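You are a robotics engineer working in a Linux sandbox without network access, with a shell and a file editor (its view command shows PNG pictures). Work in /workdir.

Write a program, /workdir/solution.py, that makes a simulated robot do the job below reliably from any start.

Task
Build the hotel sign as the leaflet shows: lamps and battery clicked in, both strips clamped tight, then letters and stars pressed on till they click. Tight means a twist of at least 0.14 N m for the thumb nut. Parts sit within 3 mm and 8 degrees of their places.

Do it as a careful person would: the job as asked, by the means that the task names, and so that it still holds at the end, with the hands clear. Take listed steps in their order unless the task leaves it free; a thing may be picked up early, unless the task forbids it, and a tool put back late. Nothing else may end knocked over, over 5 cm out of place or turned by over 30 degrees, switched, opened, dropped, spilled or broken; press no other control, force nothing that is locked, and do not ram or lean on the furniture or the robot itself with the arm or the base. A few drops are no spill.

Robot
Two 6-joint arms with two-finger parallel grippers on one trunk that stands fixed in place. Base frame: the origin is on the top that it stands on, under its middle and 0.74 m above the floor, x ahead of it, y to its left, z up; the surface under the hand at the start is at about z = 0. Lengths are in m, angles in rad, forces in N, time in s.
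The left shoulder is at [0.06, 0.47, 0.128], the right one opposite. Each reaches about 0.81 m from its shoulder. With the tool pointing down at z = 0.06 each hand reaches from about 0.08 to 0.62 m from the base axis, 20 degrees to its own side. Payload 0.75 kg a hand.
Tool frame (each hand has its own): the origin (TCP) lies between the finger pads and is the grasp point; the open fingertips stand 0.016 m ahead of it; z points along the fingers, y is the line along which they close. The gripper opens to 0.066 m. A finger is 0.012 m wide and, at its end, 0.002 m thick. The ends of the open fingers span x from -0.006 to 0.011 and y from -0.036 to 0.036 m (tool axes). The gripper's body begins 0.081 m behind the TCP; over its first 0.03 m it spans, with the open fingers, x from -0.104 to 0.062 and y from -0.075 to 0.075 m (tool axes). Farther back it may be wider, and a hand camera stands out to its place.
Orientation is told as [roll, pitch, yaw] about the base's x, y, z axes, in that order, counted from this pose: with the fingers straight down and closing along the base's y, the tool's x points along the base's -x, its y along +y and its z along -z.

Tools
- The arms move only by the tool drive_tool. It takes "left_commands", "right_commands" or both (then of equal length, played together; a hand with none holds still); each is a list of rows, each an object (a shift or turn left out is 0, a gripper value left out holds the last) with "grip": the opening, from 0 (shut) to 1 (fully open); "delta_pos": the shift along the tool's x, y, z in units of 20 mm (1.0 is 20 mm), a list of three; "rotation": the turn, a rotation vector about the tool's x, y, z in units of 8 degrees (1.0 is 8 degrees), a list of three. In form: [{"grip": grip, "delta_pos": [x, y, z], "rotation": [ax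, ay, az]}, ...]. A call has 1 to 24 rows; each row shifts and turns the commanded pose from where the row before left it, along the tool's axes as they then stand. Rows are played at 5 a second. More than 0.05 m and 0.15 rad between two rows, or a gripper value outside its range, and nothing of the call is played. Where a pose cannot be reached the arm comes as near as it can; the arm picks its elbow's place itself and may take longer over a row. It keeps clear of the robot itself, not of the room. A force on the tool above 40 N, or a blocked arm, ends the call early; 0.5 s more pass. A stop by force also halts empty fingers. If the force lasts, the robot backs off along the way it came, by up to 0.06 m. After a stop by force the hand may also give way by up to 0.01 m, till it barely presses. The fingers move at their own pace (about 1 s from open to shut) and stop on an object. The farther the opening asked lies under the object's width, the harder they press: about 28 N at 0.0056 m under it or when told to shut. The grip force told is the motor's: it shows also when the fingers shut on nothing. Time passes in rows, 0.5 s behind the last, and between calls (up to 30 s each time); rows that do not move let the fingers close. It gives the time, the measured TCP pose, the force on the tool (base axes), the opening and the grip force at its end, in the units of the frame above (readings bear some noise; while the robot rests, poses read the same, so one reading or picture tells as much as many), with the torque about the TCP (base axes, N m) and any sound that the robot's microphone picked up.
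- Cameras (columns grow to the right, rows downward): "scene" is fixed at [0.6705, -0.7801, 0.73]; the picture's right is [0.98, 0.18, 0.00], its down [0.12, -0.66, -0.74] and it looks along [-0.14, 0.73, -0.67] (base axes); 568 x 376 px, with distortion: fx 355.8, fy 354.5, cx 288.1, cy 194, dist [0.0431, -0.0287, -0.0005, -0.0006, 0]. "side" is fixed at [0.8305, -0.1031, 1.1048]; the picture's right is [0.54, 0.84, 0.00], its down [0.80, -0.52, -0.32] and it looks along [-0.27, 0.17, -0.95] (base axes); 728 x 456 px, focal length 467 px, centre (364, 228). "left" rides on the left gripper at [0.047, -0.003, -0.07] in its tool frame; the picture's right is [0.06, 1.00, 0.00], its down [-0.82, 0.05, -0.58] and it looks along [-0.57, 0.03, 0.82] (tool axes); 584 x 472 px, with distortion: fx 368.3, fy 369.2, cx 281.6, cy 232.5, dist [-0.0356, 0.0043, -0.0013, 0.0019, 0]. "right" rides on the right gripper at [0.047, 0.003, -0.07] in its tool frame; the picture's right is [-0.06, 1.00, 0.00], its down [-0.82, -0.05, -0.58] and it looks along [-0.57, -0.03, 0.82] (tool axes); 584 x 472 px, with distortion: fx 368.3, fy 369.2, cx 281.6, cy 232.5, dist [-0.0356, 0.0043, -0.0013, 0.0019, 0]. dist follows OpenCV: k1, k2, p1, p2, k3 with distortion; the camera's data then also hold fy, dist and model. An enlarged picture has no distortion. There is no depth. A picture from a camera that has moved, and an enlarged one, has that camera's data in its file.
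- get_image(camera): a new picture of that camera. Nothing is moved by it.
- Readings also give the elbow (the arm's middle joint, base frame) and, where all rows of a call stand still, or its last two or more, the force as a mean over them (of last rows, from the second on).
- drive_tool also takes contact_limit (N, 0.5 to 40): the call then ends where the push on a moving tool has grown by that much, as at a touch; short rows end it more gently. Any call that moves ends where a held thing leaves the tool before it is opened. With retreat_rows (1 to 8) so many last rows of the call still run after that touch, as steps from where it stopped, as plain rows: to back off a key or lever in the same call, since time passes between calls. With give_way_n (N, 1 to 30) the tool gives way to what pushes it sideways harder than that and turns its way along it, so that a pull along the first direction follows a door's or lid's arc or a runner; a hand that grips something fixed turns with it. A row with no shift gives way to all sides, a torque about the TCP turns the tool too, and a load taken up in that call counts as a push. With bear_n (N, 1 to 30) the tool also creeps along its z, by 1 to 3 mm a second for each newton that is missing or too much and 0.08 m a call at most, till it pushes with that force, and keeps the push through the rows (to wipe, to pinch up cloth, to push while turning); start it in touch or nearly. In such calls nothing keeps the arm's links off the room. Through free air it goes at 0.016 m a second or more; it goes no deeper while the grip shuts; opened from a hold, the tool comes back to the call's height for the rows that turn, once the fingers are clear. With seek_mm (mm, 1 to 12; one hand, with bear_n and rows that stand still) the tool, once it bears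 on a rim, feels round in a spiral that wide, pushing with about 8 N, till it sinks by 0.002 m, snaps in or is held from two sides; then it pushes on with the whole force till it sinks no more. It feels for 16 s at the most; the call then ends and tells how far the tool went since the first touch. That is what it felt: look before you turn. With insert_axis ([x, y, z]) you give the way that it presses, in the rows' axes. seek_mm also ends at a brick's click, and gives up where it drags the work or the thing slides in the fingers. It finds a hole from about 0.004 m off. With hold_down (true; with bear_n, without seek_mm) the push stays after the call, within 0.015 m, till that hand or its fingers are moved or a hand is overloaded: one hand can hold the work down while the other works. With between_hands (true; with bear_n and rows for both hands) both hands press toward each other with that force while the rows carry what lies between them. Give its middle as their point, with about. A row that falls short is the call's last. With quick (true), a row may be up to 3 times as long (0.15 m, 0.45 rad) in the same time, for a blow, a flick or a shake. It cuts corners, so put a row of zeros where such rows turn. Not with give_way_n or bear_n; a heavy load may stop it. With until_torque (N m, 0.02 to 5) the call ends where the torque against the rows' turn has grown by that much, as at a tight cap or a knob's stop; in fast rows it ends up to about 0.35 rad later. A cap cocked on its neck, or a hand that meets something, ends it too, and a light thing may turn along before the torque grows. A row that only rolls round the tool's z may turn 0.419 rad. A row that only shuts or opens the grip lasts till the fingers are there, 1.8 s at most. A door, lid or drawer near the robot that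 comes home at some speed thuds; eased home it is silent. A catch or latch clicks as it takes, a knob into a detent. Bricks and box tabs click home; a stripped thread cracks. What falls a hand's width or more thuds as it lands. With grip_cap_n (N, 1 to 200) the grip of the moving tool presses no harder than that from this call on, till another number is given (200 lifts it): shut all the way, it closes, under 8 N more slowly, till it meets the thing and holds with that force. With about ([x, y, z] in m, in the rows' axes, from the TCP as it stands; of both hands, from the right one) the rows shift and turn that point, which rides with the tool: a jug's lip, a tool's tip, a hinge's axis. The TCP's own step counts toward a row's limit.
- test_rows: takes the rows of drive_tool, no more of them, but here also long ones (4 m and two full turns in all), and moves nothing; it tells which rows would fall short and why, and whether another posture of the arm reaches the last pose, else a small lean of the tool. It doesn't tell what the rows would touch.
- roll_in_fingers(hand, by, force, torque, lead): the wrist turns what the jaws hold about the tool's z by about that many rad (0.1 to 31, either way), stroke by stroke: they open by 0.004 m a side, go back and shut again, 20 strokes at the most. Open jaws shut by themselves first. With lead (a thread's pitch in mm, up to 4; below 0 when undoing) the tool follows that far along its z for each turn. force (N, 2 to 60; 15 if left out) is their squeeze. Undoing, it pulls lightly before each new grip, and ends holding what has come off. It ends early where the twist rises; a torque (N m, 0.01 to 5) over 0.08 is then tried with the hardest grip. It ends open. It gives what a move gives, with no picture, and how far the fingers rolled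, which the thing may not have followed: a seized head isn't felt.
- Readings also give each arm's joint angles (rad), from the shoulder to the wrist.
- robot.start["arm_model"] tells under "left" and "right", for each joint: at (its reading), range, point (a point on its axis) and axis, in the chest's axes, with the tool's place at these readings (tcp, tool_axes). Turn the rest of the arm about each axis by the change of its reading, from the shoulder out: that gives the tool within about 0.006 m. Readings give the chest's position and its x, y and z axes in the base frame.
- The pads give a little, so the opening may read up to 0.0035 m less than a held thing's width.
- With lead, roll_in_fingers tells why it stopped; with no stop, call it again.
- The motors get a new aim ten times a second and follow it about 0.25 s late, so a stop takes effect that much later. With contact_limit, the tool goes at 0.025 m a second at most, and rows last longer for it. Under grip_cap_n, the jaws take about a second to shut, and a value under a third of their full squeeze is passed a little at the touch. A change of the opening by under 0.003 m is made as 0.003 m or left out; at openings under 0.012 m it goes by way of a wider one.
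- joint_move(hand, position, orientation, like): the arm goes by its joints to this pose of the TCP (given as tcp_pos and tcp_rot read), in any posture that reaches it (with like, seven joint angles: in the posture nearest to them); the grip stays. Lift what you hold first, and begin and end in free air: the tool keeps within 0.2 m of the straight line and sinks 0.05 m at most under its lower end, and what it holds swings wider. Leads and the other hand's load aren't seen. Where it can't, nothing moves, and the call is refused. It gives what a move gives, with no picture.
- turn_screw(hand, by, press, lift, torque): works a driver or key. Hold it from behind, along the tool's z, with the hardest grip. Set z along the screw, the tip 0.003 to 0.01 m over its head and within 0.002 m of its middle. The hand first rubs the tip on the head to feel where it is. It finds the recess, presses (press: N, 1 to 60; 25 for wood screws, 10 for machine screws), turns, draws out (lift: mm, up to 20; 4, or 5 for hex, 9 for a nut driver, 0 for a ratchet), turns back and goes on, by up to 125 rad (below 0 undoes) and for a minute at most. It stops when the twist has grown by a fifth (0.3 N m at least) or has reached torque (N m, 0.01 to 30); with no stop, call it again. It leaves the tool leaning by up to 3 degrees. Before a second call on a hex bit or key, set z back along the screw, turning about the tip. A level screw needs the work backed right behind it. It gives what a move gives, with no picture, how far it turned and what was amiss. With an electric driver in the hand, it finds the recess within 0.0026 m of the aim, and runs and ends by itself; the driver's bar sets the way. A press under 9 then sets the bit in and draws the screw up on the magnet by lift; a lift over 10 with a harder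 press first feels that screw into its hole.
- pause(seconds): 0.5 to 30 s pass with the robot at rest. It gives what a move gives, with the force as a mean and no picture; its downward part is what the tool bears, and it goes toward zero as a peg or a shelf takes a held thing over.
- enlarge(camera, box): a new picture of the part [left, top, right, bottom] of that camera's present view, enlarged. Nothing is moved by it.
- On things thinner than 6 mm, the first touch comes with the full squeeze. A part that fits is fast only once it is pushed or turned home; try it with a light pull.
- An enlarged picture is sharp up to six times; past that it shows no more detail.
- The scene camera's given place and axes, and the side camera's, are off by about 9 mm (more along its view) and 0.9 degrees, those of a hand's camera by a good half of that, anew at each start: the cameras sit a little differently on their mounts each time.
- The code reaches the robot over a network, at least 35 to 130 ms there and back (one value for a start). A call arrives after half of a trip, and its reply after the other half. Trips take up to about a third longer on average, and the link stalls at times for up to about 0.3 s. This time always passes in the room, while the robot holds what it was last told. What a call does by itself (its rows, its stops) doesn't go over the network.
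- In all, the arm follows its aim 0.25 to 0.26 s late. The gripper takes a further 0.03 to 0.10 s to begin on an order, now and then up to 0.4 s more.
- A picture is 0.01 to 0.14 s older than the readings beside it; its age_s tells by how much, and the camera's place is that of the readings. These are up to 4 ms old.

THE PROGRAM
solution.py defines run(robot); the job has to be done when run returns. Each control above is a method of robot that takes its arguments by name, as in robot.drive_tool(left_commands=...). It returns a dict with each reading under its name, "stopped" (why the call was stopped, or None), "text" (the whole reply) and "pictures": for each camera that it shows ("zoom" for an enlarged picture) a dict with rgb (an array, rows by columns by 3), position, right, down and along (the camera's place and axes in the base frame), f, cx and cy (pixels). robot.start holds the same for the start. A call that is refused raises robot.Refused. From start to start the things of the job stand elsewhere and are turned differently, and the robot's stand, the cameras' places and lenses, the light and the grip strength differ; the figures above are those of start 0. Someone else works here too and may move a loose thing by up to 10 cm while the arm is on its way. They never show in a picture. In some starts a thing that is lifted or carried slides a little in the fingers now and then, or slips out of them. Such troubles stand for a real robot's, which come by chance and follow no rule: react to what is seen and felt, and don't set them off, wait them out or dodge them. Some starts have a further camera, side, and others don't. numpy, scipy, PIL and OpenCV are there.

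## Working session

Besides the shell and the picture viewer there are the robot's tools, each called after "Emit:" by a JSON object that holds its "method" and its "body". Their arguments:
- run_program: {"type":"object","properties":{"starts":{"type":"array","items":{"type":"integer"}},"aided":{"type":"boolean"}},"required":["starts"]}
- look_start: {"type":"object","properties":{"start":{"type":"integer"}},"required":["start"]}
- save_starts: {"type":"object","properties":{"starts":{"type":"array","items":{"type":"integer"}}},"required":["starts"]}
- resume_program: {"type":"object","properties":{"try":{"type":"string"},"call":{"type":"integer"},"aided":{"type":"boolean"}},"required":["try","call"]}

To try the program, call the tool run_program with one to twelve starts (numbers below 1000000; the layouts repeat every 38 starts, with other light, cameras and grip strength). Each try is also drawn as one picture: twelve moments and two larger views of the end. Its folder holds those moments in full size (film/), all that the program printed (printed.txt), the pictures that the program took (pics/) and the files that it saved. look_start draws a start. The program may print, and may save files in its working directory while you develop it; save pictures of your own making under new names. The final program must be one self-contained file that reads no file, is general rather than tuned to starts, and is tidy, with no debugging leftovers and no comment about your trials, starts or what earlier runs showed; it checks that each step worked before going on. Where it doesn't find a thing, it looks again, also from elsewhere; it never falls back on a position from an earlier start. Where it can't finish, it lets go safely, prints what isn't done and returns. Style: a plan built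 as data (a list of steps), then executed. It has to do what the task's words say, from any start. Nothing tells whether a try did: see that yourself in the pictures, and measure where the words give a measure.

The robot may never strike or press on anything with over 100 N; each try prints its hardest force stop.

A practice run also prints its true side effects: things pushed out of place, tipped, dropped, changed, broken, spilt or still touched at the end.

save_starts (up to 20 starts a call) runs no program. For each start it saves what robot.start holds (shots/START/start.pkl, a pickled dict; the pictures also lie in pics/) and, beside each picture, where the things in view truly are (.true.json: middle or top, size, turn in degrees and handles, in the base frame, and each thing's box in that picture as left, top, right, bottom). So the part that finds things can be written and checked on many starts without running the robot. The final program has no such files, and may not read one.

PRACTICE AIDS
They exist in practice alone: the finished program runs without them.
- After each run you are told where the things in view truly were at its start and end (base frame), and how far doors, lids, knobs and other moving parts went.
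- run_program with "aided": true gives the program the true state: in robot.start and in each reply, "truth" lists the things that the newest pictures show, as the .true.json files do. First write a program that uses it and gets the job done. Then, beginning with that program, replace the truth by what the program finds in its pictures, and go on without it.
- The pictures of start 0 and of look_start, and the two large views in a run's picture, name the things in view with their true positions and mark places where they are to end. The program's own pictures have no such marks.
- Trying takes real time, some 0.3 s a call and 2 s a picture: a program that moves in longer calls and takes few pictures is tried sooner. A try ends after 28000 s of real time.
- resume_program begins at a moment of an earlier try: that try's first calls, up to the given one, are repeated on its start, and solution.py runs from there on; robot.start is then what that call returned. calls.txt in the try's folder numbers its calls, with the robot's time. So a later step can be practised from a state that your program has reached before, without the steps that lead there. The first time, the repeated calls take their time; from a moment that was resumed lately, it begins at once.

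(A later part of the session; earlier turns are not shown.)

```bash
cd /workdir && wc -l src/*.py && cat src/i_build.py
```

```text
   117 src/a_math.py
   132 src/b_shape.py
   230 src/c_view.py
   156 src/d_models.py
   297 src/e_hand.py
   242 src/f_world.py
   185 src/g_scout.py
   379 src/h_plan.py
   465 src/i_build.py
    60 src/j_run.py
  2263 total


# ---------------------------------------------------------------- handling the parts

# How far above its seat a part first meets its pegs, how far it is lowered from there, and below
# which height it is surely on them (mm).
ENTRY = {"lamp": (6.4, 3, 3.7), "battery": (6.4, 3, 3.7), "letter strip": (13, 7, 6), "star strip": (13, 7, 6),
         "bar": (20, 7, 6), "nut": (12, 6, 8.5), "star": (7, 3, 4.3), **dict.fromkeys(OUTLINES, (7, 3, 4.3))}
THUMB = {"O": [(-12, 0), (12, 0)], "E": [(-12, 0), (-12, 0)], "L": [(-12, 5), (3, -15)]}
FEELING = np.array([(0, 0), (0, 0), (0, 0), (1, 0), (-1, 0), (0, 1), (0, -1), (0, 0)]) * MM
PAD = frame(p=UP * 3.5 * MM - TIP)
STILL = spread((0.5, 0.3, 0.5), (0.5, 1, 0.5))
SLID = spread((3, 1.2, 3), (2, 7, 2.5))
NEAR = spread((1.5, 1.5, 1.5), (0.5, 0.5, 0.6))
SPINDLE = TIP - (0.5 * MM, 0, 0)
SNUG, TIGHT = 0.17, 0.27


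class Builder(Planner):
    """The skills. Each checks its result and raises Trouble if that isn't as it should be."""

    def __init__(self, robot):
        super().__init__(robot)
        self.scene = np.zeros(3)

    # seeing from near by

    def see_thing(self, hand, thing):
        fit = self.world.settle(hand.look(), thing.kind, thing.pose, spread((4, 4, 2.5), (0.5, 0.5, 2)))
        if fit.support < 0.55 or fit.share < 0.2:
            self.world.things.remove(thing)
            raise Trouble(f"the {thing.kind} isn't where it was")
        before, thing.pose = thing.pose, fit.pose
        return offset(before, fit.pose)

    def see_stance(self, thing):
        """From above, a thing on its side looks alike either way round; so look at its top or its underside."""
        hand, face = self.nearer(thing.middle), thing.pose[:3, 2]
        x, y, _ = face * np.sign(face @ (thing.middle - hand.shoulder))
        for view in self.peek(hand, thing.middle, 0.17, 45 * DEG, math.atan2(y, x)):
            poses = thing.pose, thing.pose @ frame(ry(math.pi), UP * thing.shape.top)
            fit = max((view.track(SHAPES[thing.kind], T, spread(3, 2)) for T in poses), key=lambda f: f.support)
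            thing.pose = fit.pose

    def check_load(self, hand):
        if hand.width < hand.held - 3 * MM:
            raise Trouble(f"the {hand.load.kind} has slipped out of the fingers")

    def see_load(self, hand, doubt=STILL):
        """Find how the part lies in the fingers; gives the picture with that part blanked out."""
        self.check_load(hand)
        view, load = hand.look(), hand.load
        fit = view.track(load.shape, hand.pose @ hand.hold, carry(doubt, PAD @ hand.hold))
        if fit.support < max(0.55, hand.support - 0.1):
            slid = view.track(load.shape, hand.pose @ hand.hold, carry(doubt + 2 * SLID, PAD @ hand.hold), 5)
            fit = slid if slid.support > fit.support + 0.08 else fit
        if fit.support < 0.4:
            raise Trouble(f"the {load.kind} can't be made out in the fingers")
        hand.hold, hand.support, load.pose = inv(hand.pose) @ fit.pose, fit.support, fit.pose
        view.hide(load.hull(view))
        return view

    def see_seat(self, hand, view, kind, seat, anew=False):
        """The frame of a seat, from the case and, for what goes on a strip, from that strip."""
        case = self.see_case(hand, view, NEAR * (4 if anew else 1), anew=anew)
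        if case is None:
            raise Trouble("the case can't be made out")
        base = "star strip" if kind == "star" else "letter strip" if kind in OUTLINES else None
        if base:
            for other, place in self.world.built:
                if place[2, 3] > (RIM + 2) * MM:
                    view.hide(Thing(other, case @ place).hull(view))
            place = dict(self.world.built)[base]
            fit = view.fit(SHAPES[base], case @ place, spread((0.7, 0.7, 0.3), (0.1, 0.1, 0.2)), (4, 3, 2))
            case = fit.pose @ flat(0, -np.sign(place[1, 3]) * ROW * MM, -RIM * MM)
        return case @ seat

    def sight(self, hand, seat, anew=False):
        return self.see_seat(hand, self.see_load(hand), hand.load.kind, seat, anew)

    # taking and putting down

    def come_down(self, hand, T, opening):
        hand.glide(T, grip=opening, step=0.015)
        for _ in range(3):
            miss = apply(T, TIP) - hand.tip
            if hand.reply["stopped"] or norm(miss[:2]) < 1.3 * MM and abs(miss[2]) < 2 * MM:
                break
            hand.inch(hand.tip, miss)
        if hand.reply["stopped"] or hand.tip[2] > apply(T, TIP)[2] + 5 * MM:
            raise Trouble("the fingers met something on their way down")

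    def pick(self, thing, seat):
        """Take a thing in the way that suits its seat best, and give the hand that has it."""
        self.scene, sure = thing.middle, False
        for _ in range(5):
            if tilt_of(thing.pose) > TOPPLED and not sure:
                sure = True
                self.see_stance(thing)
            hand, T, opening = self.route(thing, seat)
            if not hand:
                raise OutOfReach(f"no way is seen to bring the {thing.kind} to its place")
            grip = inv(thing.pose) @ T
            self.travel(hand, above(T, CLEAR))
            hand.spread()
            change = self.see_thing(hand, thing)
            if norm(change[:3]) < 8 * MM and norm(change[3:]) < 6 * DEG:
                hand.glide(above(thing.pose @ grip, 0.028))
                T, before = thing.pose @ grip, thing.middle
                change = self.see_thing(hand, thing)
                if norm(change[:2]) < 3.5 * MM and norm(change[3:]) < 30 * DEG:
                    break
        else:
            raise Trouble(f"the {thing.kind} doesn't lie as it seemed to")
        T = thing.pose @ grip if norm(change[3:]) < 5 * DEG else shifted(T, thing.middle - before)
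        if opening < hand.width - 0.01:
            hand.grip(opening)
        self.come_down(hand, T, opening)
        hand.load, hand.hold, hand.support, thing.origin = thing, inv(hand.pose) @ thing.pose, 0.0, thing.pose
        hand.grip(0)
        hand.held = max(hand.width, 8 * MM)
        self.check_load(hand)
        self.rise(hand, 0.11 if thing.kind in RAILED[:2] else CLEAR)
        askew = not np.isfinite(firmness(thing.kind, grip[None])[0])
        self.see_load(hand, SLID + askew * spread(1, (8, 4, 15)))
        return hand

    def let_go(self, hand):
        """Open the fingers as far as there is room for, and draw the hand back."""
        thing, hand.load = hand.load, None
        openings = np.minimum(hand.width + np.array([16, 12, 8, 5]) * MM, OPEN)
        over, _ = self.world.relief(thing).gaps(hand, np.tile(above(hand.pose, 2 * MM), (4, 1, 1)), openings)
        hand.grip(openings[np.argmax(np.r_[over[1][:3] >= 0, True])])
        if thing:
            thing.pose = hand.pose @ hand.hold
        self.rise(hand)

    def put(self, hand, pose):
        thing, T = hand.load, pose @ inv(hand.hold)
        self.travel(hand, above(T, CLEAR))
        self.check_load(hand)
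        self.scene = pose[:3, 3]
        hand.glide(above(T, 0.03), above(T, 0.012))
        miss = apply(above(T, 0.012), TIP) - hand.tip
        if norm(miss[:2]) > 1.5 * MM:
            hand.inch(hand.tip, miss)
        hand.glide(above(T, -MM), step=0.004)
        self.let_go(hand)
        thing.pose = level(thing.pose, self.world.floor(thing.kind, level(thing.pose)))

    def on_case(self, thing):
        return self.case.shape.height_at(apply(inv(self.case.pose), thing.middle)) > 0

    def fetch(self, kind, seat):
        """Get a part of this kind into a hand that can set it in; gives that hand and the seat as
        turned to suit it. On the way the part may be put down and taken anew."""
        if not self.world.of(kind):
            self.hunt(kind, self.home(kind), 40)
        if not self.world.of(kind):
            raise Trouble(f"no {kind} is to be found")
        thing = min(self.world.of(kind), key=lambda t: (
            not self.on_case(t), t.misses, min(ease.grip(t.middle) for ease in self.ease.values())))
        thing.misses += 1
        for _ in range(4):
            hand = self.pick(thing, self.case.pose @ seat)
            _, _, pose, turn = self.onward(hand, thing, inv(hand.hold)[None], np.array([hand.width]), np.zeros(1),
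                                           self.case.pose @ seat, 1.0)
            if turn is not None:
                return hand, seat @ turn
            if pose is None:
                raise Trouble(f"the {kind} lies badly in the fingers")
            self.put(hand, pose)
        raise OutOfReach(f"the {kind} doesn't get into a hand that reaches its place")

    # setting in

    def heights(self, thing, target):
        """How far the lowest and the highest corner of a part's underside are over its seat."""
        x, y = every(*np.array([thing.shape.low, thing.shape.high]).T * 0.7)
        z = apply(inv(target) @ thing.pose, stack(x, y, 0.0))[:, 2]
        return z.min(), z.max()

    def aim(self, hand, seat, target, height, aside):
        """Bring the part square over its seat, its lowest corner at this height; gives the seat's frame as seen then."""
        thing = hand.load
        for _ in range(5):
            thing.pose = hand.pose @ hand.hold
            miss = apply(target, np.r_[aside, 0]) - thing.pose[:3, 3]
            miss[2] = height - self.heights(thing, target)[0]
            turn = -yaw_of(inv(target) @ thing.pose) * (thing.kind != "nut")
            if norm(miss[:2]) + abs(turn) * norm(thing.shape.high) * 0.7 < 0.8 * MM and abs(miss[2]) < 2.5 * MM:
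                break
            hand.inch(thing.pose[:3, 3], miss, turn)
            target = self.sight(hand, seat)
        return target

    def lower(self, hand, seat, target, height):
        """Lower the part straight toward this height over its seat; gives the seat's frame as seen then."""
        thing = hand.load
        thing.pose = hand.pose @ hand.hold
        miss = target[:3, 3] - thing.pose[:3, 3]
        hand.inch(thing.pose[:3, 3], np.r_[miss[:2], height - self.heights(thing, target)[1]])
        return self.sight(hand, seat)

    def enter(self, hand, seat):
        """Thread the held part onto its pegs, pressing if it is one that clicks; gives the seat's frame."""
        thing, bias = hand.load, np.zeros(2)
        top, depth, down = np.array(ENTRY[thing.kind]) * MM
        self.travel(hand, above(self.case.pose @ seat @ inv(hand.hold), CLEAR))
        self.scene = apply(self.case.pose, seat[:3, 3])
        target = self.sight(hand, seat, anew=True)
        for attempt, feeling in enumerate(FEELING):
            askew = tilt_of(inv(target) @ thing.pose) > 3 * DEG or np.ptp(self.heights(thing, target)) > 4 * MM
            for height in (top + 0.02, top + 0.007) if askew or not attempt else ():
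                T = above(target @ inv(hand.hold), height)
                if not np.isfinite(hand.strain(T)):
                    raise Trouble(f"the place of the {thing.kind} is no longer within reach")
                hand.glide(T, step=0.015)
                target = self.sight(hand, seat)
            if not np.isfinite(firmness(thing.kind, inv(hand.hold)[None], 3)[0]):
                raise Trouble(f"the {thing.kind} has slid in the fingers")
            aside = bias + feeling
            target = self.aim(hand, seat, target, top + 0.004, aside)
            target = self.lower(hand, seat, shifted(target, target[:3, :2] @ aside), top - depth)
            if thing.kind not in LAID:
                square = norm((inv(target) @ thing.pose)[:2, 3] - aside) < 1.6 * MM
                self.press_held(hand, target, min(26 + 3 * attempt, 37) if square else 13)
                if "snap" in hand.heard:
                    return target
            else:
                hand.glide(above(target @ inv(hand.hold), down - 5 * MM), step=0.004, contact_limit=14)
            target = self.sight(hand, seat)
            if self.heights(thing, target)[1] < down:
                return target
            bias = self.misjudged(hand, target)
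            target = self.lower(hand, seat, target, top + 0.005)
        raise Trouble(f"the {thing.kind} doesn't go on")

    def misjudged(self, hand, target):
        """A part that stands level on top of its pegs is at a known height. If it is seen at another, its
        distance from the camera is misjudged, and so it is seen this far beside its true place."""
        seen = inv(target) @ hand.load.pose
        ray = seen[:3, 3] - (inv(target) @ hand.pose @ hand.mount)[:3, 3]
        error = np.clip(seen[2, 3] - ENTRY[hand.load.kind][0] * MM, -1.5 * MM, 2 * MM)
        return error * ray[:2] / ray[2] * (tilt_of(seen) < 4 * DEG)

    def press(self, hand, point, stuck=lambda force: False):
        """Push a point of the tool down, harder and harder till the click, and keep the tool from tipping."""
        upright, extra, firmer = hand.pose[:3, :3], np.zeros(3), np.zeros(3)
        for force in (13, 20, 26, 32, 37, 44):
            if "snap" in hand.heard or hand.reply["stopped"] or stuck(force):
                break
            tipped = rlog(upright @ hand.pose[:3, :3].T)
            firmer += 0.5 * tipped
            hand.bear(apply(hand.pose, point), UP * force + extra, tipped + firmer)
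            extra += 0.6 * (UP * force - hand.force)
        hand.bear(apply(hand.pose, point), UP * 4, rlog(upright @ hand.pose[:3, :3].T) * ("snap" not in hand.heard))

    def press_held(self, hand, target, most):
        """Press the held part down, with more than this force only if it has begun to go onto its pegs."""
        def stuck(force):
            hand.load.pose = hand.pose @ hand.hold
            return force > (37 if self.heights(hand.load, target)[1] < ENTRY[hand.load.kind][2] * MM else most)

        self.press(hand, TIP, stuck)

    def thumb(self, hand, thing, seat, spot):
        """Press on the top of a part that is on its pegs, with the lower edge of the shut fingertips."""
        target = self.see_laid(hand, thing, seat, 5.5 * MM)
        R, spot = (target @ inv(hand.hold))[:3, :3], np.r_[np.array(spot) * MM, thing.shape.top]
        edge = TIP + (np.clip(-R[2, 0] / (6 * DEG), -1, 1) * 5 * MM, 0, 0)
        hand.glide(frame(R, apply(thing.pose, spot) + UP * 0.02 - R @ edge), grip=32 * MM)
        self.see_laid(hand, thing, seat, 5.5 * MM)
        hand.grip(0)
        hand.glide(frame(R, apply(thing.pose, spot) + UP * 5 * MM - R @ edge), step=0.008)
        for _ in range(4):
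            point = apply(hand.pose, edge)
            miss = apply(thing.pose, spot) + UP * 2 * MM - point
            if norm(miss * (1, 1, 0.5)) < 1.2 * MM:
                break
            hand.inch(point, miss)
        self.press(hand, edge)
        self.rise(hand)

    def keep(self, thing, seat):
        self.world.things.remove(thing)
        self.expected[thing.kind] -= 1
        self.world.build(self.world.built + [(thing.kind, seat)])

    # the steps

    def see_laid(self, hand, thing, seat, most):
        """Check that a part that was let go lies at most this high over its seat; gives the seat's frame."""
        if hand.width < 30 * MM or thing.kind in LAID:
            hand.spread()
        view, loose = hand.look(), spread((1, 1, 3), (1, 1, 0.5))
        fit = view.track(thing.shape, self.case.pose @ above(seat, max(most - 4 * MM, 0)), NEAR + loose)
        thing.pose = fit.pose
        view.hide(thing.hull(view))
        camera, target = view.camera, self.see_seat(hand, view, thing.kind, seat)
        thing.pose = view.camera @ inv(camera) @ fit.pose
        if fit.support < 0.5 or norm((inv(target) @ thing.pose)[:2, 3]) > 2.5 * MM or self.heights(thing, target)[1] > most:
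            raise Trouble(f"the {thing.kind} hasn't come down on its seat")
        return target

    def click(self, kind, seat):
        hand, seat = self.fetch(kind, seat)
        thing, hand.heard = hand.load, ""
        self.enter(hand, seat)
        self.let_go(hand)
        for spot in THUMB.get(kind, [(0, 0)] * 2) * 2:
            if "snap" not in hand.heard:
                self.thumb(hand, thing, seat, spot)
        if "snap" not in hand.heard:
            self.see_laid(hand, thing, seat, 1.3 * MM)
        self.keep(thing, seat)

    def lay(self, kind, seat):
        hand, seat = self.fetch(kind, seat)
        thing = hand.load
        self.enter(hand, seat)
        self.let_go(hand)
        off = inv(self.see_laid(hand, thing, seat, (9 if kind == "nut" else 4.5) * MM)) @ thing.pose
        self.keep(thing, seat @ (flat(0, 0, off[2, 3]) if kind == "nut" else level(off, 0)))

    def see_nut(self, hand, seat):
        """Where the tool's axis should end to turn the nut, and how high the nut stands over its seat."""
        view, (_, last) = hand.look(), self.world.built[-1]
        nut = Thing("nut", self.case.pose @ last)
        nut.pose = view.track(nut.shape, nut.pose, NEAR + spread((0.5, 0.5, 1.5), 0)).pose
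        view.hide(nut.hull(view))
        camera, target = view.camera, self.see_seat(hand, view, "nut", seat)
        height = (inv(target) @ view.camera @ inv(camera) @ nut.pose)[2, 3]
        self.world.build(self.world.built[:-1] + [("nut", above(seat, max(height, 0)))])
        return target[:3, 3] + UP * NUT_GRIP, height

    def tighten(self, kind, seat):
        relief = self.world.relief()
        hand = min(self.hands, key=lambda h: self.spindle(h, self.case.pose @ seat, relief)[1])
        q, cost = self.spindle(hand, self.case.pose @ seat, relief)
        if not np.isfinite(cost):
            raise OutOfReach("no hand can turn the nut where it is")
        self.scene = apply(self.case.pose, seat[:3, 3])
        (first, last), upright = q[[0, -1], 5] - hand.error[5], hand.fk(q[0])
        self.travel(hand, above(upright, 0.06))
        hand.spread()
        for height in (0.025, 0.002):
            goal, _ = self.see_nut(hand, seat)
            hand.glide(frame(upright[:3, :3], goal + UP * (TIP[2] + height)), grip=32 * MM, step=0.015)
        for _ in range(math.ceil(70 / (last - first))):
            for _ in range(3):
                goal, height = self.see_nut(hand, seat)
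                point = apply(hand.pose, UP * TIP[2])
                if norm((goal - point) * (1, 1, 0.55)) < 1.4 * MM:
                    break
                hand.inch(point, goal - point)
            hand.grip(0)
            if abs(hand.width - 21 * MM) > 3 * MM:
                raise Trouble("the fingers haven't got hold of the nut")
            tight = self.twist(hand, last)
            hand.grip(32 * MM)
            if tight:
                self.rise(hand)
                if height > 2.5 * MM:
                    raise Trouble("the nut is stiff but not down")
                return self.world.build(self.world.built[:-1] + [("nut", seat)])
            for _ in range(3):
                if hand.tip[2] < goal[2] - 3.5 * MM:
                    hand.inch(hand.tip, UP * (goal[2] - hand.tip[2]))
            hand.roll(first)
        raise Trouble("the nut doesn't come tight")

    def twist(self, hand, last):
        """Turn the nut till the wrist is at its end or it is tight, which is then told."""
        hand.roll(last, until_torque=SNUG)
        for _ in range(20):
            if hand.torque > TIGHT or hand.q[5] > last - 0.1:
                break
            hand.roll(hand.q[5] + 0.2)
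        tight = hand.torque > TIGHT
        if hand.torque > 0.1:
            hand.roll(hand.q[5])
        return tight

    def bring(self, jobs, *later, shunned=()):
        """Drag the case to where the hands reach the places of these parts with ease."""
        for k in range(8):
            drag = self.case_drag(jobs, list(later), shunned, 0.5 + 0.5 * k)
            if not drag:
                return
            self.drag(*drag)

    def drag(self, hand, hold, width, path):
        start, opening = self.case.pose, min(width + 12 * MM, OPEN)
        self.scene = start[:3, 3]
        self.travel(hand, above(start @ hold, CLEAR))
        hand.spread()
        case = self.see_seat(hand, hand.look(), "case", np.eye(4), anew=True)
        if apart(start, case) > 0.015:
            return
        hand.glide(above(case @ hold, 0.028), grip=opening)
        self.come_down(hand, self.see_seat(hand, hand.look(), "case", np.eye(4)) @ hold, opening)
        hold = inv(self.case.pose) @ hand.pose
        hand.grip(0)
        behind = np.zeros(3)
        for part in np.array_split(path, math.ceil(len(path) / 5)) + [path[-1:]]:
            if abs(hand.width - width) > 5 * MM or hand.reply["stopped"] or apart(self.case.pose, path[-1]) < 4 * MM:
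                break
            hand.glide(*shifted(part @ hold, behind + UP * 1.5 * MM), step=0.016)
            behind += (apply(part[-1] @ hold, TIP) - hand.tip) * (1, 1, 0)
            self.case.pose = level(hand.pose @ inv(hold), 0)
            self.see_case(hand, hand.look(), spread((2, 2, 1), (0.3, 0.3, 4)), 100, anew=False)
            if apart(self.case.pose, part[-1]) > 0.025:
                break
        hand.grip(min(hand.width + 12 * MM, OPEN))
        self.rise(hand)
        self.look_at_case(hand)

    def look_at_case(self, hand):
        for slant in (25, 40, 10):
            for view in self.peek(hand, self.case.pose[:3, 3], 0.25, slant * DEG):
                if self.see_case(hand, view, spread((5, 5, 1), (0.3, 0.3, 5)), 20) is not None:
                    return
        raise Trouble("the case can't be made out")

    def clear(self):
        for hand in self.hands:
            self.park(hand)

    # after trouble

    def set_aside(self, hand):
        """Put down what a hand holds: on a free spot, where it came from, or else right below the hand."""
        thing = hand.load
        if hand.width > hand.held - 3 * MM:
            self.rise(hand)
            relief = self.world.relief(thing)
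            _, _, pose, _ = self.onward(hand, thing, inv(hand.hold)[None], np.array([hand.width]), np.zeros(1), None)
            for pose in [pose] * (pose is not None) + [thing.origin]:
                free = (relief.height(apply(pose, thing.shape.point), 1) < pose[2, 3] + 5 * MM).all()
                if free and np.isfinite(relief.cost(hand, above(pose, 3 * MM) @ inv(hand.hold), hand.width)):
                    return self.put(hand, pose)
            P = np.vstack([apply(hand.pose @ hand.hold, thing.shape.point), hand.tip])
            hand.glide(shifted(hand.pose, -UP * (P[:, 2] - relief.height(P, 1)).min()), step=0.008)
        self.scene = hand.tip
        self.let_go(hand)
        self.world.things.remove(thing)

    def recover(self):
        """Empty the hands and look again at the case and at the place where things went wrong."""
        for hand in self.hands:
            if hand.load:
                self.set_aside(hand)
            elif hand.tip[2] < CLEAR - 0.01:
                self.let_go(hand)
        if not self.world.of("case"):
            return
        self.look_at_case(self.nearer(self.case.middle))
        hand = self.nearer(self.scene)
        for view in self.peek(hand, self.scene * (1, 1, 0), 0.28):
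            self.world.check(view)
            self.find_all([view], anywhere=True)
        for kind in self.expected:
            if kind not in FURNITURE:
                self.hunt(kind, self.scene, 6)
```

```bash
cd /workdir && cat src/e_hand.py && cat exp/dbg.py && cat mk.sh
```

```text
# ---------------------------------------------------------------- arms

OPEN = 66 * MM
JOINTS = [0, 1, 3, 4, 5, 6]
LOW = np.array([-3.0, -1.0, 0.16, -3.0, 0.25, -3.0])
HIGH = np.array([3.0, 1.39, 2.5, 3.0, 2.17, 3.0])
STIFFNESS, FRICTION = np.array([80.0, 230, 400, 25, 100, 8]), 8.0
CREEP = np.array([[0, 0, -4.7, 0, 0.5, 0], [0, 0, 6.1, 2.2, 3.5, 2.8], [0, 0, -1.3, -1.0, -0.9, -1.2]]) * 0.001
SLACK = np.array([[-2, -45, -10, -2, -4, -3], [2, -6, 2, 2, 4, 3]]) * 0.001


def tool_at(tip, yaw, lean=0.0):
    """The tool's frame with the fingertips at tip; a lean above 0 swings the camera overhead."""
    R = rz(yaw) @ DOWN @ ry(lean)
    return frame(R, np.asarray(tip, float) - R @ TIP)


def above(T, height):
    """The tool drawn back from T: straight up at first, then along its fingers."""
    return shifted(T, UP * height - max(height - 0.03, 0) * T[..., :3, 2] * (1, 1, 0))


def gripper_points():
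    """Points on the shut gripper, the finger that each rides on, and the margin that it stands for."""
    rows = []
    for z in (15.5, 11, 6, 0, -7, -15, -25, -38, -52, -66):
        back = 15.5 - z
        for x in np.linspace(-1.1 - 0.34 * back, 9.2 + 0.2 * back, 3):
            rows += [(x, k * (2.2 + 0.39 * back), z, k, (back > 12) + 2 * (back > 35)) for k in (-1, 1)]
    rows += [(x, 0, 15.5, k, 0) for x in (-1.1, 9.2) for k in (-1, 1)]
    rows += [(x, y, -81, 0, 4) for x in np.linspace(-104, 62, 8) for y in np.linspace(-75, 75, 7)]
    rows += [(x, y, -58, 0, 3) for x in (40, 52, 64) for y in (-22, -8, 8, 22)]
    rows = np.array(rows)
    return rows[:, :3] * MM, rows[:, 3:4], rows[:, 4].astype(int)


GRIPPER = gripper_points()


class Hand:
    """An arm. q is what its joints read, aim what they were told, and error what has to be
    added to q to give the tool's true pose; lag is how far they stay behind going down and up."""

    def __init__(self, robot, name):
        self.robot, self.name = robot, name
        model, picture = robot.start["arm_model"][name], robot.start["pictures"][name]
        point, chest = np.array(model["point"]), UP * robot.start["chest position"][2]
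        self.shoulder = point[1] + chest
        self.links = norm(point[3] - point[1]), norm(point[5] - point[3]), norm(model["tcp"] - point[5])
        q = self.ik(frame(np.array(model["tool_axes"]).T, model["tcp"] + chest))
        self.zero = q - np.array(model["at"])[JOINTS] * self.signs(q, model)
        self.sign = self.signs(q, model)
        self.heard = ""
        self.read(robot.start)
        self.aim, self.way, self.synced = self.q.copy(), np.zeros(6), False
        self.lag = SLACK.copy()
        self.error, self.side = np.zeros(6), np.sign(self.shoulder[1])
        self.load, self.hold, self.held, self.support, self.parked = None, None, 0.0, 0.0, False
        self.mount = self.find_mount(picture)

    def signs(self, q, model):
        axes = self.jacobian(q)[3:].T @ self.fk(q)[:3, :3].T
        return np.sign((axes * np.array(model["axis"])[JOINTS]).sum(1))

    def find_mount(self, picture):
        """The camera's true place on the gripper, from where the fingers show in its picture."""
        told = inv(self.tcp) @ View.told(picture)
        view = View(picture, told)
        view.rgb = 16 * np.sqrt(np.maximum(view.rgb, 0))
        fit = view.track(finger_shape(self.width / MM), np.eye(4), carry(spread(6, 0.35), inv(told)))
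        return inv(fit.pose) @ told

    def read(self, reply):
        name = self.name
        self.reply = reply
        turn = Rotation.from_euler("xyz", reply[name + "_tcp_rot"]).as_matrix()
        self.tcp = frame(turn @ DOWN, reply[name + "_tcp_pos"])
        self.q = self.zero + self.sign * np.array(reply[name + "_joint angles"])[JOINTS]
        self.width = reply[name + "_width"]
        self.force = np.array(reply.get(name + "_mean force", reply[name + "_force"]))
        self.torque = reply[name + "_moment"][2]
        self.heard += reply.get("heard", "")

    # kinematics

    def ik(self, T):
        a, b, c = self.links
        x, y, z = np.moveaxis(T[..., :3, 3] - c * T[..., :3, 2] - self.shoulder, -1, 0)
        waist, out = np.arctan2(y, x), np.hypot(x, y)
        elbow = np.arccos(np.clip((out ** 2 + z ** 2 - a * a - b * b) / (2 * a * b), -1, 1))
        shoulder = np.arctan2(out, z) - np.arctan2(b * np.sin(elbow), a + b * np.cos(elbow))
        M = ry(-shoulder - elbow) @ rz(-waist) @ T[..., :3, :3]
        return stack(waist, shoulder, elbow, np.arctan2(M[..., 1, 2], M[..., 0, 2]),
                     np.arccos(np.clip(M[..., 2, 2], -1, 1)), np.arctan2(M[..., 2, 1], -M[..., 2, 0]))

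    def fk(self, q):
        a, b, c = self.links
        q = np.moveaxis(q, -1, 0)
        upper = rz(q[0]) @ ry(q[1])
        fore = upper @ ry(q[2])
        R = fore @ rz(q[3]) @ ry(q[4]) @ rz(q[5])
        return frame(R, self.shoulder + a * upper[..., 2] + b * fore[..., 2] + c * R[..., 2])

    def spheres(self, q):
        """Middles and radii of spheres that enclose the arm's links."""
        upper = rz(q[..., 0]) @ ry(q[..., 1])
        elbow = self.shoulder + self.links[0] * upper[..., 2]
        knee = self.shoulder + 0.3 * (upper @ ry(-math.atan2(0.06, 0.3)))[..., 2]
        wrist = elbow + self.links[1] * (upper @ ry(q[..., 2]))[..., 2]
        tool = self.fk(q)
        chain = ((self.shoulder, knee, np.linspace(0.4, 1, 11), 0.034), (knee, elbow, (0.5, 1), 0.05),
                 (elbow, wrist, (0.08, 0.16), 0.045), (elbow, wrist, np.linspace(0.25, 1, 10), 0.036),
                 (wrist, tool[..., :3, 3], (0.15, 0.3, 0.45), 0.04))
        middles = [a + t * (b - a) for a, b, steps, _ in chain for t in steps]
        return np.stack(middles, -2), np.array([r for _, _, steps, r in chain for _ in steps])

    def jacobian(self, q):
        T = self.fk(q)
        return np.array([offset(T, moved) / 1e-5 for moved in self.fk(q + 1e-5 * np.eye(6))]).T

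    def joints_for(self, T):
        return np.clip(self.ik(T) - self.error, LOW, HIGH)

    def strain(self, T):
        """How badly a pose suits the arm: 0 at ease, about 1 nearly stretched, infinite out of reach."""
        exact = self.ik(T)
        q = exact - self.error
        room = np.minimum(np.minimum(q - LOW, HIGH - q).min(-1), exact[..., 2] - 0.15)
        cost = np.maximum(0.9 - exact[..., 2], 0) ** 2 * 3 + np.maximum(0.12 - room, 0) * 8
        return np.where(room > 0, cost, np.inf)

    @property
    def pose(self):
        return self.fk(self.q + self.error)

    @property
    def tip(self):
        return apply(self.pose, TIP)

    # moving

    def jump(self, q):
        """Go by the joints; this also sets anew what they were told."""
        T = self.fk(q)
        reading = np.zeros(7)
        reading[JOINTS] = (q - self.zero) * self.sign
        turn = Rotation.from_matrix(T[:3, :3] @ DOWN).as_euler("xyz")
        try:
            self.read(self.robot.joint_move(hand=self.name, position=T[:3, 3].tolist(),
                                            orientation=turn.tolist(), like=reading.tolist()))
        except self.robot.Refused:
            return self.play([q])
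        self.aim, self.way, self.synced = q.copy(), np.sign(q - self.aim), not self.reply["stopped"]
        return self.reply

    def play(self, aims, grip=None, **options):
        """Send the joints through these aims, in as many rows as that takes."""
        rows, last = [], self.aim
        for aim in aims:
            most = 0.4 if np.array_equal(aim[:5], last[:5]) else 0.13
            for count in range(1, 200):
                poses = self.fk(np.linspace(last, aim, count + 1))
                steps = np.array(list(map(offset, poses, poses[1:])))
                if (np.linalg.norm(steps.reshape(-1, 2, 3), axis=2) < (0.04, most)).all() \
                        and np.abs(aim - last).max() < 0.4 * count:
                    break
            for step in steps:
                step = (step / np.repeat([0.02, 8 * DEG], 3)).round(6).tolist()
                rows.append({"delta_pos": step[:3], "rotation": step[3:]})
                if grip is not None:
                    rows[-1]["grip"] = float(np.clip(grip / OPEN, 0, 1))
            self.way = np.where(np.abs(aim - last) > 0.0005, np.sign(aim - last), self.way)
            last = aim
        self.aim = np.array(last)
        for i in range(0, len(rows), 24):
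            self.read(self.robot.drive_tool(**{self.name + "_commands": rows[i:i + 24]}, **options))
            if self.reply["stopped"]:
                self.aim, self.synced = self.q + self.lag.mean(0), False
                break
        return self.reply

    def glide(self, *poses, step=0.03, grip=None, **options):
        """Move the tool along straight lines through these poses, making up for the joints' friction."""
        before, path = self.q, [self.q]
        for start, end in zip((self.pose,) + poses, poses):
            d = offset(start, end)
            count = math.ceil(max(norm(d[:3]) / step, norm(d[3:]) / 0.1) - 1e-6)
            path += [self.joints_for(start @ nudge(d * (i + 1) / count)) for i in range(count)]
        aims, lag = [], self.aim - self.q
        for a, b in zip(path, path[1:]):
            lag = np.where(np.abs(b - a) * len(path) < 0.001, lag, np.where(b > a, self.lag[1], self.lag[0]))
            aims.append(b + lag)
        reply = self.play(aims, grip, **options)
        moved = self.q[1] - before[1]
        if self.synced and not options and abs(moved) > 0.003 and moved * (path[-1] - path[-2])[1] > 0:
            way = int(moved > 0)
            self.lag[way, 1] += 0.5 * np.clip(self.aim[1] - self.q[1] - self.lag[way, 1], -0.008, 0.008)
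        return reply

    def levers(self, point):
        """How each joint shifts a point that rides with the tool, and turns the tool (base axes)."""
        J, T = self.jacobian(self.q + self.error), self.pose
        turn = T[:3, :3] @ J[3:]
        return np.vstack([T[:3, :3] @ J[:3] - skew(point - T[:3, 3]) @ turn, turn])

    def inch(self, point, shift, turn=0.0):
        """Shift a point that rides with the tool and turn the tool about the upright, by the wrist and,
        for height, the elbow: waist and shoulder stick too much for small steps, so they are left at rest."""
        ways = [0, 1, 2, 5] if abs(shift[2]) > 2 * MM else [0, 1, 5]
        step, lag = np.zeros(6), self.aim - self.q
        step[-len(ways):] = np.linalg.solve(self.levers(point)[ways, -len(ways):], np.r_[shift, 0, 0, turn][ways])
        lag = np.where(np.abs(step) > 0.001, CREEP[0] + CREEP[1] * np.sign(step) + CREEP[2] * self.way + 0.37 * lag, lag)
        aim = self.q + step + np.r_[self.lag.mean(0)[:2], lag[2:]]
        return self.play([aim, aim])

    def bear(self, point, force, turn):
        """Tell the joints what it takes to meet this force at a point that rides with the tool, and to turn
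        the tool about that point. A part of the force goes into the big joints' friction and spares the wrist."""
        J, share = self.levers(point), np.repeat([1, max(1 - FRICTION / norm(force), 0)], 3)
        aim = self.q + self.lag.mean(0) + np.linalg.solve(J, np.r_[0, 0, 0, turn]) - J[:3].T @ force * share / STIFFNESS
        count = math.ceil(norm(offset(self.fk(self.aim), self.fk(aim))[:3]) / 0.01)
        return self.play(list(np.linspace(self.aim, aim, count + 1)[1:]) + [aim] * 3)

    def roll(self, angle, point, **options):
        """Turn the last joint to this angle; the wrist keeps this point of the tool in its place."""
        aims = np.tile(self.aim, (2 + int(abs(angle - self.aim[5]) / 0.125), 1))
        aims[:, 5] = np.linspace(self.aim[5], angle, len(aims))
        swing = apply(self.fk(aims), [point])[:, 0] - apply(self.fk(self.aim), point)
        aims[:, 3:5] -= np.linalg.solve(self.levers(apply(self.pose, point))[:2, 3:5], swing.T[:2]).T
        return self.play(list(aims[1:]) + [aims[-1]] * 2, **options)

    def grip(self, opening, **options):
        return self.play([self.aim], opening, **options)

    def spread(self):
        if self.width < OPEN - 4 * MM:
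            self.grip(OPEN)

    def look(self):
        reply = self.robot.get_image(camera=self.name)
        self.heard += reply.get("heard", "")
        view = View(reply["pictures"][self.name], self.pose @ self.mount)
        front, back, heel, ridge = np.array(FINGER) + (0, self.width / MM / 2, 0)
        outline = np.array([ridge + (ridge - front) * 0.6, front, back, heel + (heel - back) * 0.5])
        for k in (-1, 1):
            uv, side = view.pixels(outline * (MM, k * MM, MM), self.pose), view.c[0] + k * 2000
            cv2.fillPoly(view.free, [np.round(np.vstack([uv, (side, 2000), (side, uv[0, 1])])).astype(np.int32)], 0)
        view.free = cv2.erode(view.free, np.ones((5, 5)))
        return view


class Calibration:
    """Learns the errors of both arms' joints from their views of the case, which lies level."""

    def __init__(self, hands):
        self.state, self.doubt, self.known = np.zeros(15), np.zeros((15, 15)), False
        self.part = {hand: slice(6 * i, 6 * i + 6) for i, hand in enumerate(hands)}
        self.last = {hand: hand.q for hand in hands}
        for hand, own in self.part.items():
            hand.error = self.state[own]
            J = hand.jacobian(hand.ik(tool_at((0.42, 0.55 * hand.shoulder[1], 0.05), 0)))[:3]
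            self.doubt[own, own] = np.linalg.inv(np.eye(6) / (3 * DEG) ** 2 + J.T @ J / (6 * MM) ** 2)

    def learn(self, hand, view, fit, moved):
        """Take in one fit of the case, set the view's camera right and return the case's pose."""
        seen, own = inv(view.camera) @ fit.pose, self.part[hand]
        self.doubt[own, own] += np.eye(6) * (0.0008 + 0.004 * norm(hand.q - self.last[hand])) ** 2
        self.doubt[12:, 12:] += np.diag(moved * np.array([MM, MM, DEG / 3])) ** 2
        self.last[hand], noise = hand.q, 6 * fit.cov + spread(0.3, 0.15)

        def miss(x):
            return offset(hand.fk(hand.q + x[own]) @ hand.mount @ seen, flat(x[12], x[13], 0, x[14]))

        for fresh in (not self.known, True):
            start, doubt = self.state.copy(), self.doubt.copy()
            if fresh:
                start[12:], doubt[12:], doubt[:, 12:] = np.r_[fit.pose[:2, 3], yaw_of(fit.pose)], 0, 0
                doubt[12:, 12:] = np.diag([0.1, 0.1, 1.0]) ** 2
            x = start
            for _ in range(3):
                r = miss(x)
                H = np.array([(miss(x + 1e-5 * e) - r) / 1e-5 for e in np.eye(15)]).T
                r = r + H @ (start - x)
                S = np.linalg.inv(H @ doubt @ H.T + noise)
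                x = start - doubt @ H.T @ S @ r
            if r @ S @ r < 25:
                self.state[:], self.doubt, self.known = x, doubt - doubt @ H.T @ S @ H @ doubt, True
                break
        view.camera = hand.pose @ hand.mount
        return view.camera @ seen

    def unsure(self, hand, T):
        """Covariance of the pose T of a thing at rest as this hand's camera will find it."""
        J, own = hand.jacobian(hand.q + hand.error), self.part[hand]
        return carry(J @ self.doubt[own, own] @ J.T, inv(hand.pose) @ T)


import time, pickle, resource
_LOG=open('log.txt','w',buffering=1)
np.set_printoptions(precision=1,suppress=True,linewidth=220)
def log(*a): print(*a,file=_LOG)
def six(d): return np.r_[d[:3]/MM,d[3:]/DEG]
def p4(T): return np.r_[T[:3,3]/MM,yaw_of(T)/DEG,tilt_of(T)/DEG]
def ints(a): return np.round(a).astype(int)
def lean_of(T): return round(math.acos(np.clip(-T[2,2],-1,1))/DEG*(1 if T[2,0]>=0 else -1))
_CALLS=[0]; _DEPTH=[0]
def _note(s,tag,r,q0):
    n=s.name
    extra=[(k,v) for k,v in r.items() if not k.startswith(('left','right','chest','time','text','stopped','pictures','truth','stops so'))]
    log('    ',n[0],tag,'#%d'%_CALLS[0],'t',r['time'],'tip',s.tip*1000,'dq',ints((s.q-q0)*1000),'lag',ints((s.aim-s.q)*1000),'F',s.force,'Mz',r[n+'_moment'][2],'w %.1f'%(s.width*1000),r[n+'_gripper_force'],r['stopped'] or '',extra or '')
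def _wrap(name):
    f=getattr(Hand,name)
    def g(s,*a,**k):
        q0=s.q; _DEPTH[0]+=1
        try: r=f(s,*a,**k)
        finally: _DEPTH[0]-=1
        if not _DEPTH[0]: _note(s,name,s.reply,q0)
        return r
    setattr(Hand,name,g)
for _n in ('jump','play','glide','inch','bear','roll','grip'): _wrap(_n)
_N=[0]; _LAST=[]
def shot(v,items,tag,keep=False):
    im=np.clip(v.rgb,0,255).astype(np.uint8)[:,:,::-1].copy()
    free=v.free; v.free=getattr(v,'free0',free)
    _N[0]+=1
    pickle.dump(dict(png=cv2.imencode('.png',im)[1],f=v.f,c=v.c,free=cv2.imencode('.png',v.free)[1],camera=v.camera,poses=[T for _,T in items],built=_B[0].world.built if _B else []),open(f'v{_N[0]:03d}_{tag}.pkl','wb'))
    for shape,T in items:
        _,uv,n,col,w,J=v.edges(shape,T)
        if not len(uv): continue
        gap,clear=v.match(uv,n,col,2)
        for p,g,c in zip(uv,gap,clear):
            x,y=p.round().astype(int)
            cv2.rectangle(im,(x,y),(x,y),(0,255,0) if abs(g)<1 and c>0.4 else (255,0,255),-1)
    v.free=free
    cv2.imwrite(f'v{_N[0]:03d}_{tag}.jpg',im,[1,90]); return 'v%03d'%_N[0]
def dump(sc,name='world.pkl'):
    pickle.dump(dict(things=[(t.kind,t.pose,t.shape is TRAY) for t in sc.world.things],state=sc.calibration.state),open(name,'wb'))
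def after(cls,name):
    def deco(h):
        f=getattr(cls,name)
        def g(s,*a,**k):
            try: r=f(s,*a,**k)
            except Trouble as e:
                if not hasattr(e,'seen'):
                    e.seen=1; log('!!! TROUBLE in',name,e,shot(_LAST[0],[(t.shape,t.pose) for t in _B[0].world.things],'trouble') if _LAST else '')
                raise
            h(s,r,*a,**k); return r
        setattr(cls,name,g)
    return deco
_B=[]; _FIT=[]
@after(Hand,'look')
def _(s,v): _LAST[:]=[v]; v.free0=v.free.copy()
@after(View,'track')
def _(s,f,*a,**k): _FIT[:]=[f]
@after(World,'settle')
def _(s,f,*a,**k): _FIT[:]=[f]
@after(World,'find')
def _(s,out,views,wanted,*a,**k):
    if any(n>0 for n in wanted.values()): log('  find',{k:n for k,n in wanted.items() if n>0},' | '.join('%s %.2f/%.2f %s'%(o.kind,o.fit.support,o.fit.share,ints(p4(o.pose))) for o in out))
@after(Scout,'find_all')
def _(s,r,views,**k): log('  shots',*[shot(v,[(t.shape,t.pose) for t in s.world.things],'survey') for v in views])
_CS=['']
@after(Scout,'see_case')
def _(s,T,h,v,*a,**k):
    _CS[0]='case %.2f %s'%(_FIT[0].support,None if T is None else p4(T))
    if T is None or not h.load and k.get('anew',True): log('  ',_CS[0],'err',h.error/DEG,shot(v,[(s.case.shape,s.case.pose if T is None else T)],'case'))
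@after(Scout,'survey')
def _(s,r): dump(s)
@after(Planner,'route')
def _(s,r,thing,seat): log('  route',thing.kind,ints(p4(thing.pose)),r[0] and (r[0].name,'lean',lean_of(r[1]),'open',round(r[2]*1000),'tip',ints(apply(inv(thing.pose)@r[1],TIP)*1000).tolist(),'elbow %.2f'%r[0].ik(r[1])[2]))
@after(Planner,'onward')
def _(s,r,hand,thing,holds,*a):
    if len(holds)==1: log('  onward %.1f'%r[0],r[2] is not None and (ints(p4(r[2])).tolist(),'SEAT' if r[3] is not None else 'REST','lean',lean_of(r[2]@holds[0]),'elbow %.2f'%hand.ik(r[2]@holds[0])[2]),'tip',apply(holds[0],TIP)*1000,'firm',firmness(thing.kind,holds))
@after(Planner,'case_drag')
def _(s,r,*a): log('  DRAG',ints(p4(s.case.pose)),r and ('->',ints(p4(r[3][-1])).tolist(),r[0].name,ints(apply(r[1],TIP)*1000).tolist(),'lean',lean_of(r[1]),len(r[3])))
@after(Builder,'see_thing')
def _(s,r,hand,thing): log('  thing %.2f'%_FIT[0].support,p4(thing.pose),'change',six(r),shot(_LAST[0],[(thing.shape,thing.pose)],'thing'))
@after(Builder,'see_load')
def _(s,v,hand,doubt=None):
    if doubt is not None: log('  load %.2f'%hand.support,'K',hand.hold[:3,3]*1000,shot(v,[(hand.load.shape,hand.load.pose)],'load'))
@after(Builder,'sight')
def _(s,T,hand,seat,anew=False):
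    P=hand.pose@hand.hold
    log('  sight %.2f rel'%hand.support,six(offset(T,P)),'K',hand.hold[:3,3]*1000,_CS[0],shot(_LAST[0],[(hand.load.shape,P),(s.case.shape,T@inv(seat))],'sight'))
@after(Builder,'see_nut')
def _(s,r,hand,*a): log('  nut height %.1f'%(r[1]*1000),'miss',(r[0]-apply(hand.pose,UP*TIP[2]))*1000,_CS[0],shot(_LAST[0],[(s.case.shape,s.case.pose)],'nut'))
@after(Builder,'keep')
def _(s,r,thing,seat): log('  KEPT',thing.kind,p4(seat),shot(_LAST[0],[(s.case.shape,s.case.pose)],'kept'))
@after(Builder,'see_laid')
def _(s,T,hand,thing,*a): log('  laid rel',six(offset(T,thing.pose)),_CS[0],shot(_LAST[0],[(thing.shape,thing.pose)],'laid'))
for _n in ('thumb','pick','put','fetch','enter','click','lay','tighten','bring','drag','recover'): after(Builder,_n)(lambda *a,**k:None)
class _Counted:
    def __init__(s,r): s.r=r; s.start=r.start; s.Refused=r.Refused
    def __getattr__(s,n):
        f=getattr(s.r,n)
        def g(*a,**k):
            try: out=f(*a,**k)
            except s.Refused as e: log('!!! REFUSED',n,e); raise
            _CALLS[0]+=1; return out
        return g
def _save(b,k):
    r=b.robot; rel=b.world.reliefs; b.world.reliefs={}; b.robot=None
    for h in b.hands: h.robot=None
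    st=dict(things=[(t.kind,t.pose,t.shape is TRAY,t.misses) for t in b.world.things],built=b.world.built,expected=b.expected,cal=(b.calibration.state,b.calibration.doubt,[b.calibration.last[h] for h in b.hands]),
        hands=[{k:v for k,v in h.__dict__.items() if k not in('reply','error')} for h in b.hands],step=k,calls=_CALLS[0])
    pickle.dump(st,open(f'step{k:02d}.pkl','wb')); b.robot=r; b.world.reliefs=rel
    for h in b.hands: h.robot=r
def _restore(robot,f):
    st=pickle.load(open(f,'rb')); b=Builder.__new__(Builder); b.robot=robot; b.world=World(); b.scene=np.zeros(3); b.expected=st['expected']
    for k,T,tr,m in st['things']:
        t=Thing(k,T); t.misses=m; b.world.things.append(t)
        if tr: t.shape=TRAY
    b.world.build(st['built']); hs=[]
    for d in st['hands']:
        h=Hand.__new__(Hand); h.__dict__.update(d); h.robot=robot; h.reply=dict(stopped=None); hs.append(h)
    b.hands=b.left,b.right=tuple(hs); c=b.calibration=Calibration(b.hands); c.state[:]=st['cal'][0]; c.doubt=st['cal'][1]; c.known=True; c.last=dict(zip(hs,st['cal'][2]))
    b.ease={h:Ease(h,b.world.of('leaflet')) for h in b.hands}
    _CALLS[0]=st['calls']; return b,st['step']
RESUME=None; STOP=99; TRIES=8
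def run(robot):
    robot=_Counted(robot); plan=make_plan()
    b,k0=_restore(robot,RESUME) if RESUME else (Builder(robot),0)
    _B[:]=[b]
    for k,step in list(enumerate(plan))[k0:STOP]:
        if k: _save(b,k)
        log('STEP',k,step.title,'call',_CALLS[0],'t',max(h.reply.get('time',0) for h in b.hands),'cpu %.0f MB %.0f'%(time.process_time(),resource.getrusage(resource.RUSAGE_SELF).ru_maxrss/1024))
        if not perform(b,step,TRIES): print('FAILED at',k,step.title); log('FAILED'); return
    log('DONE'); print('DONE')
#!/bin/bash
cd /workdir; cat src/[a-m]_*.py exp/dbg.py "$@" > solution.py; python3 -m py_compile solution.py
```

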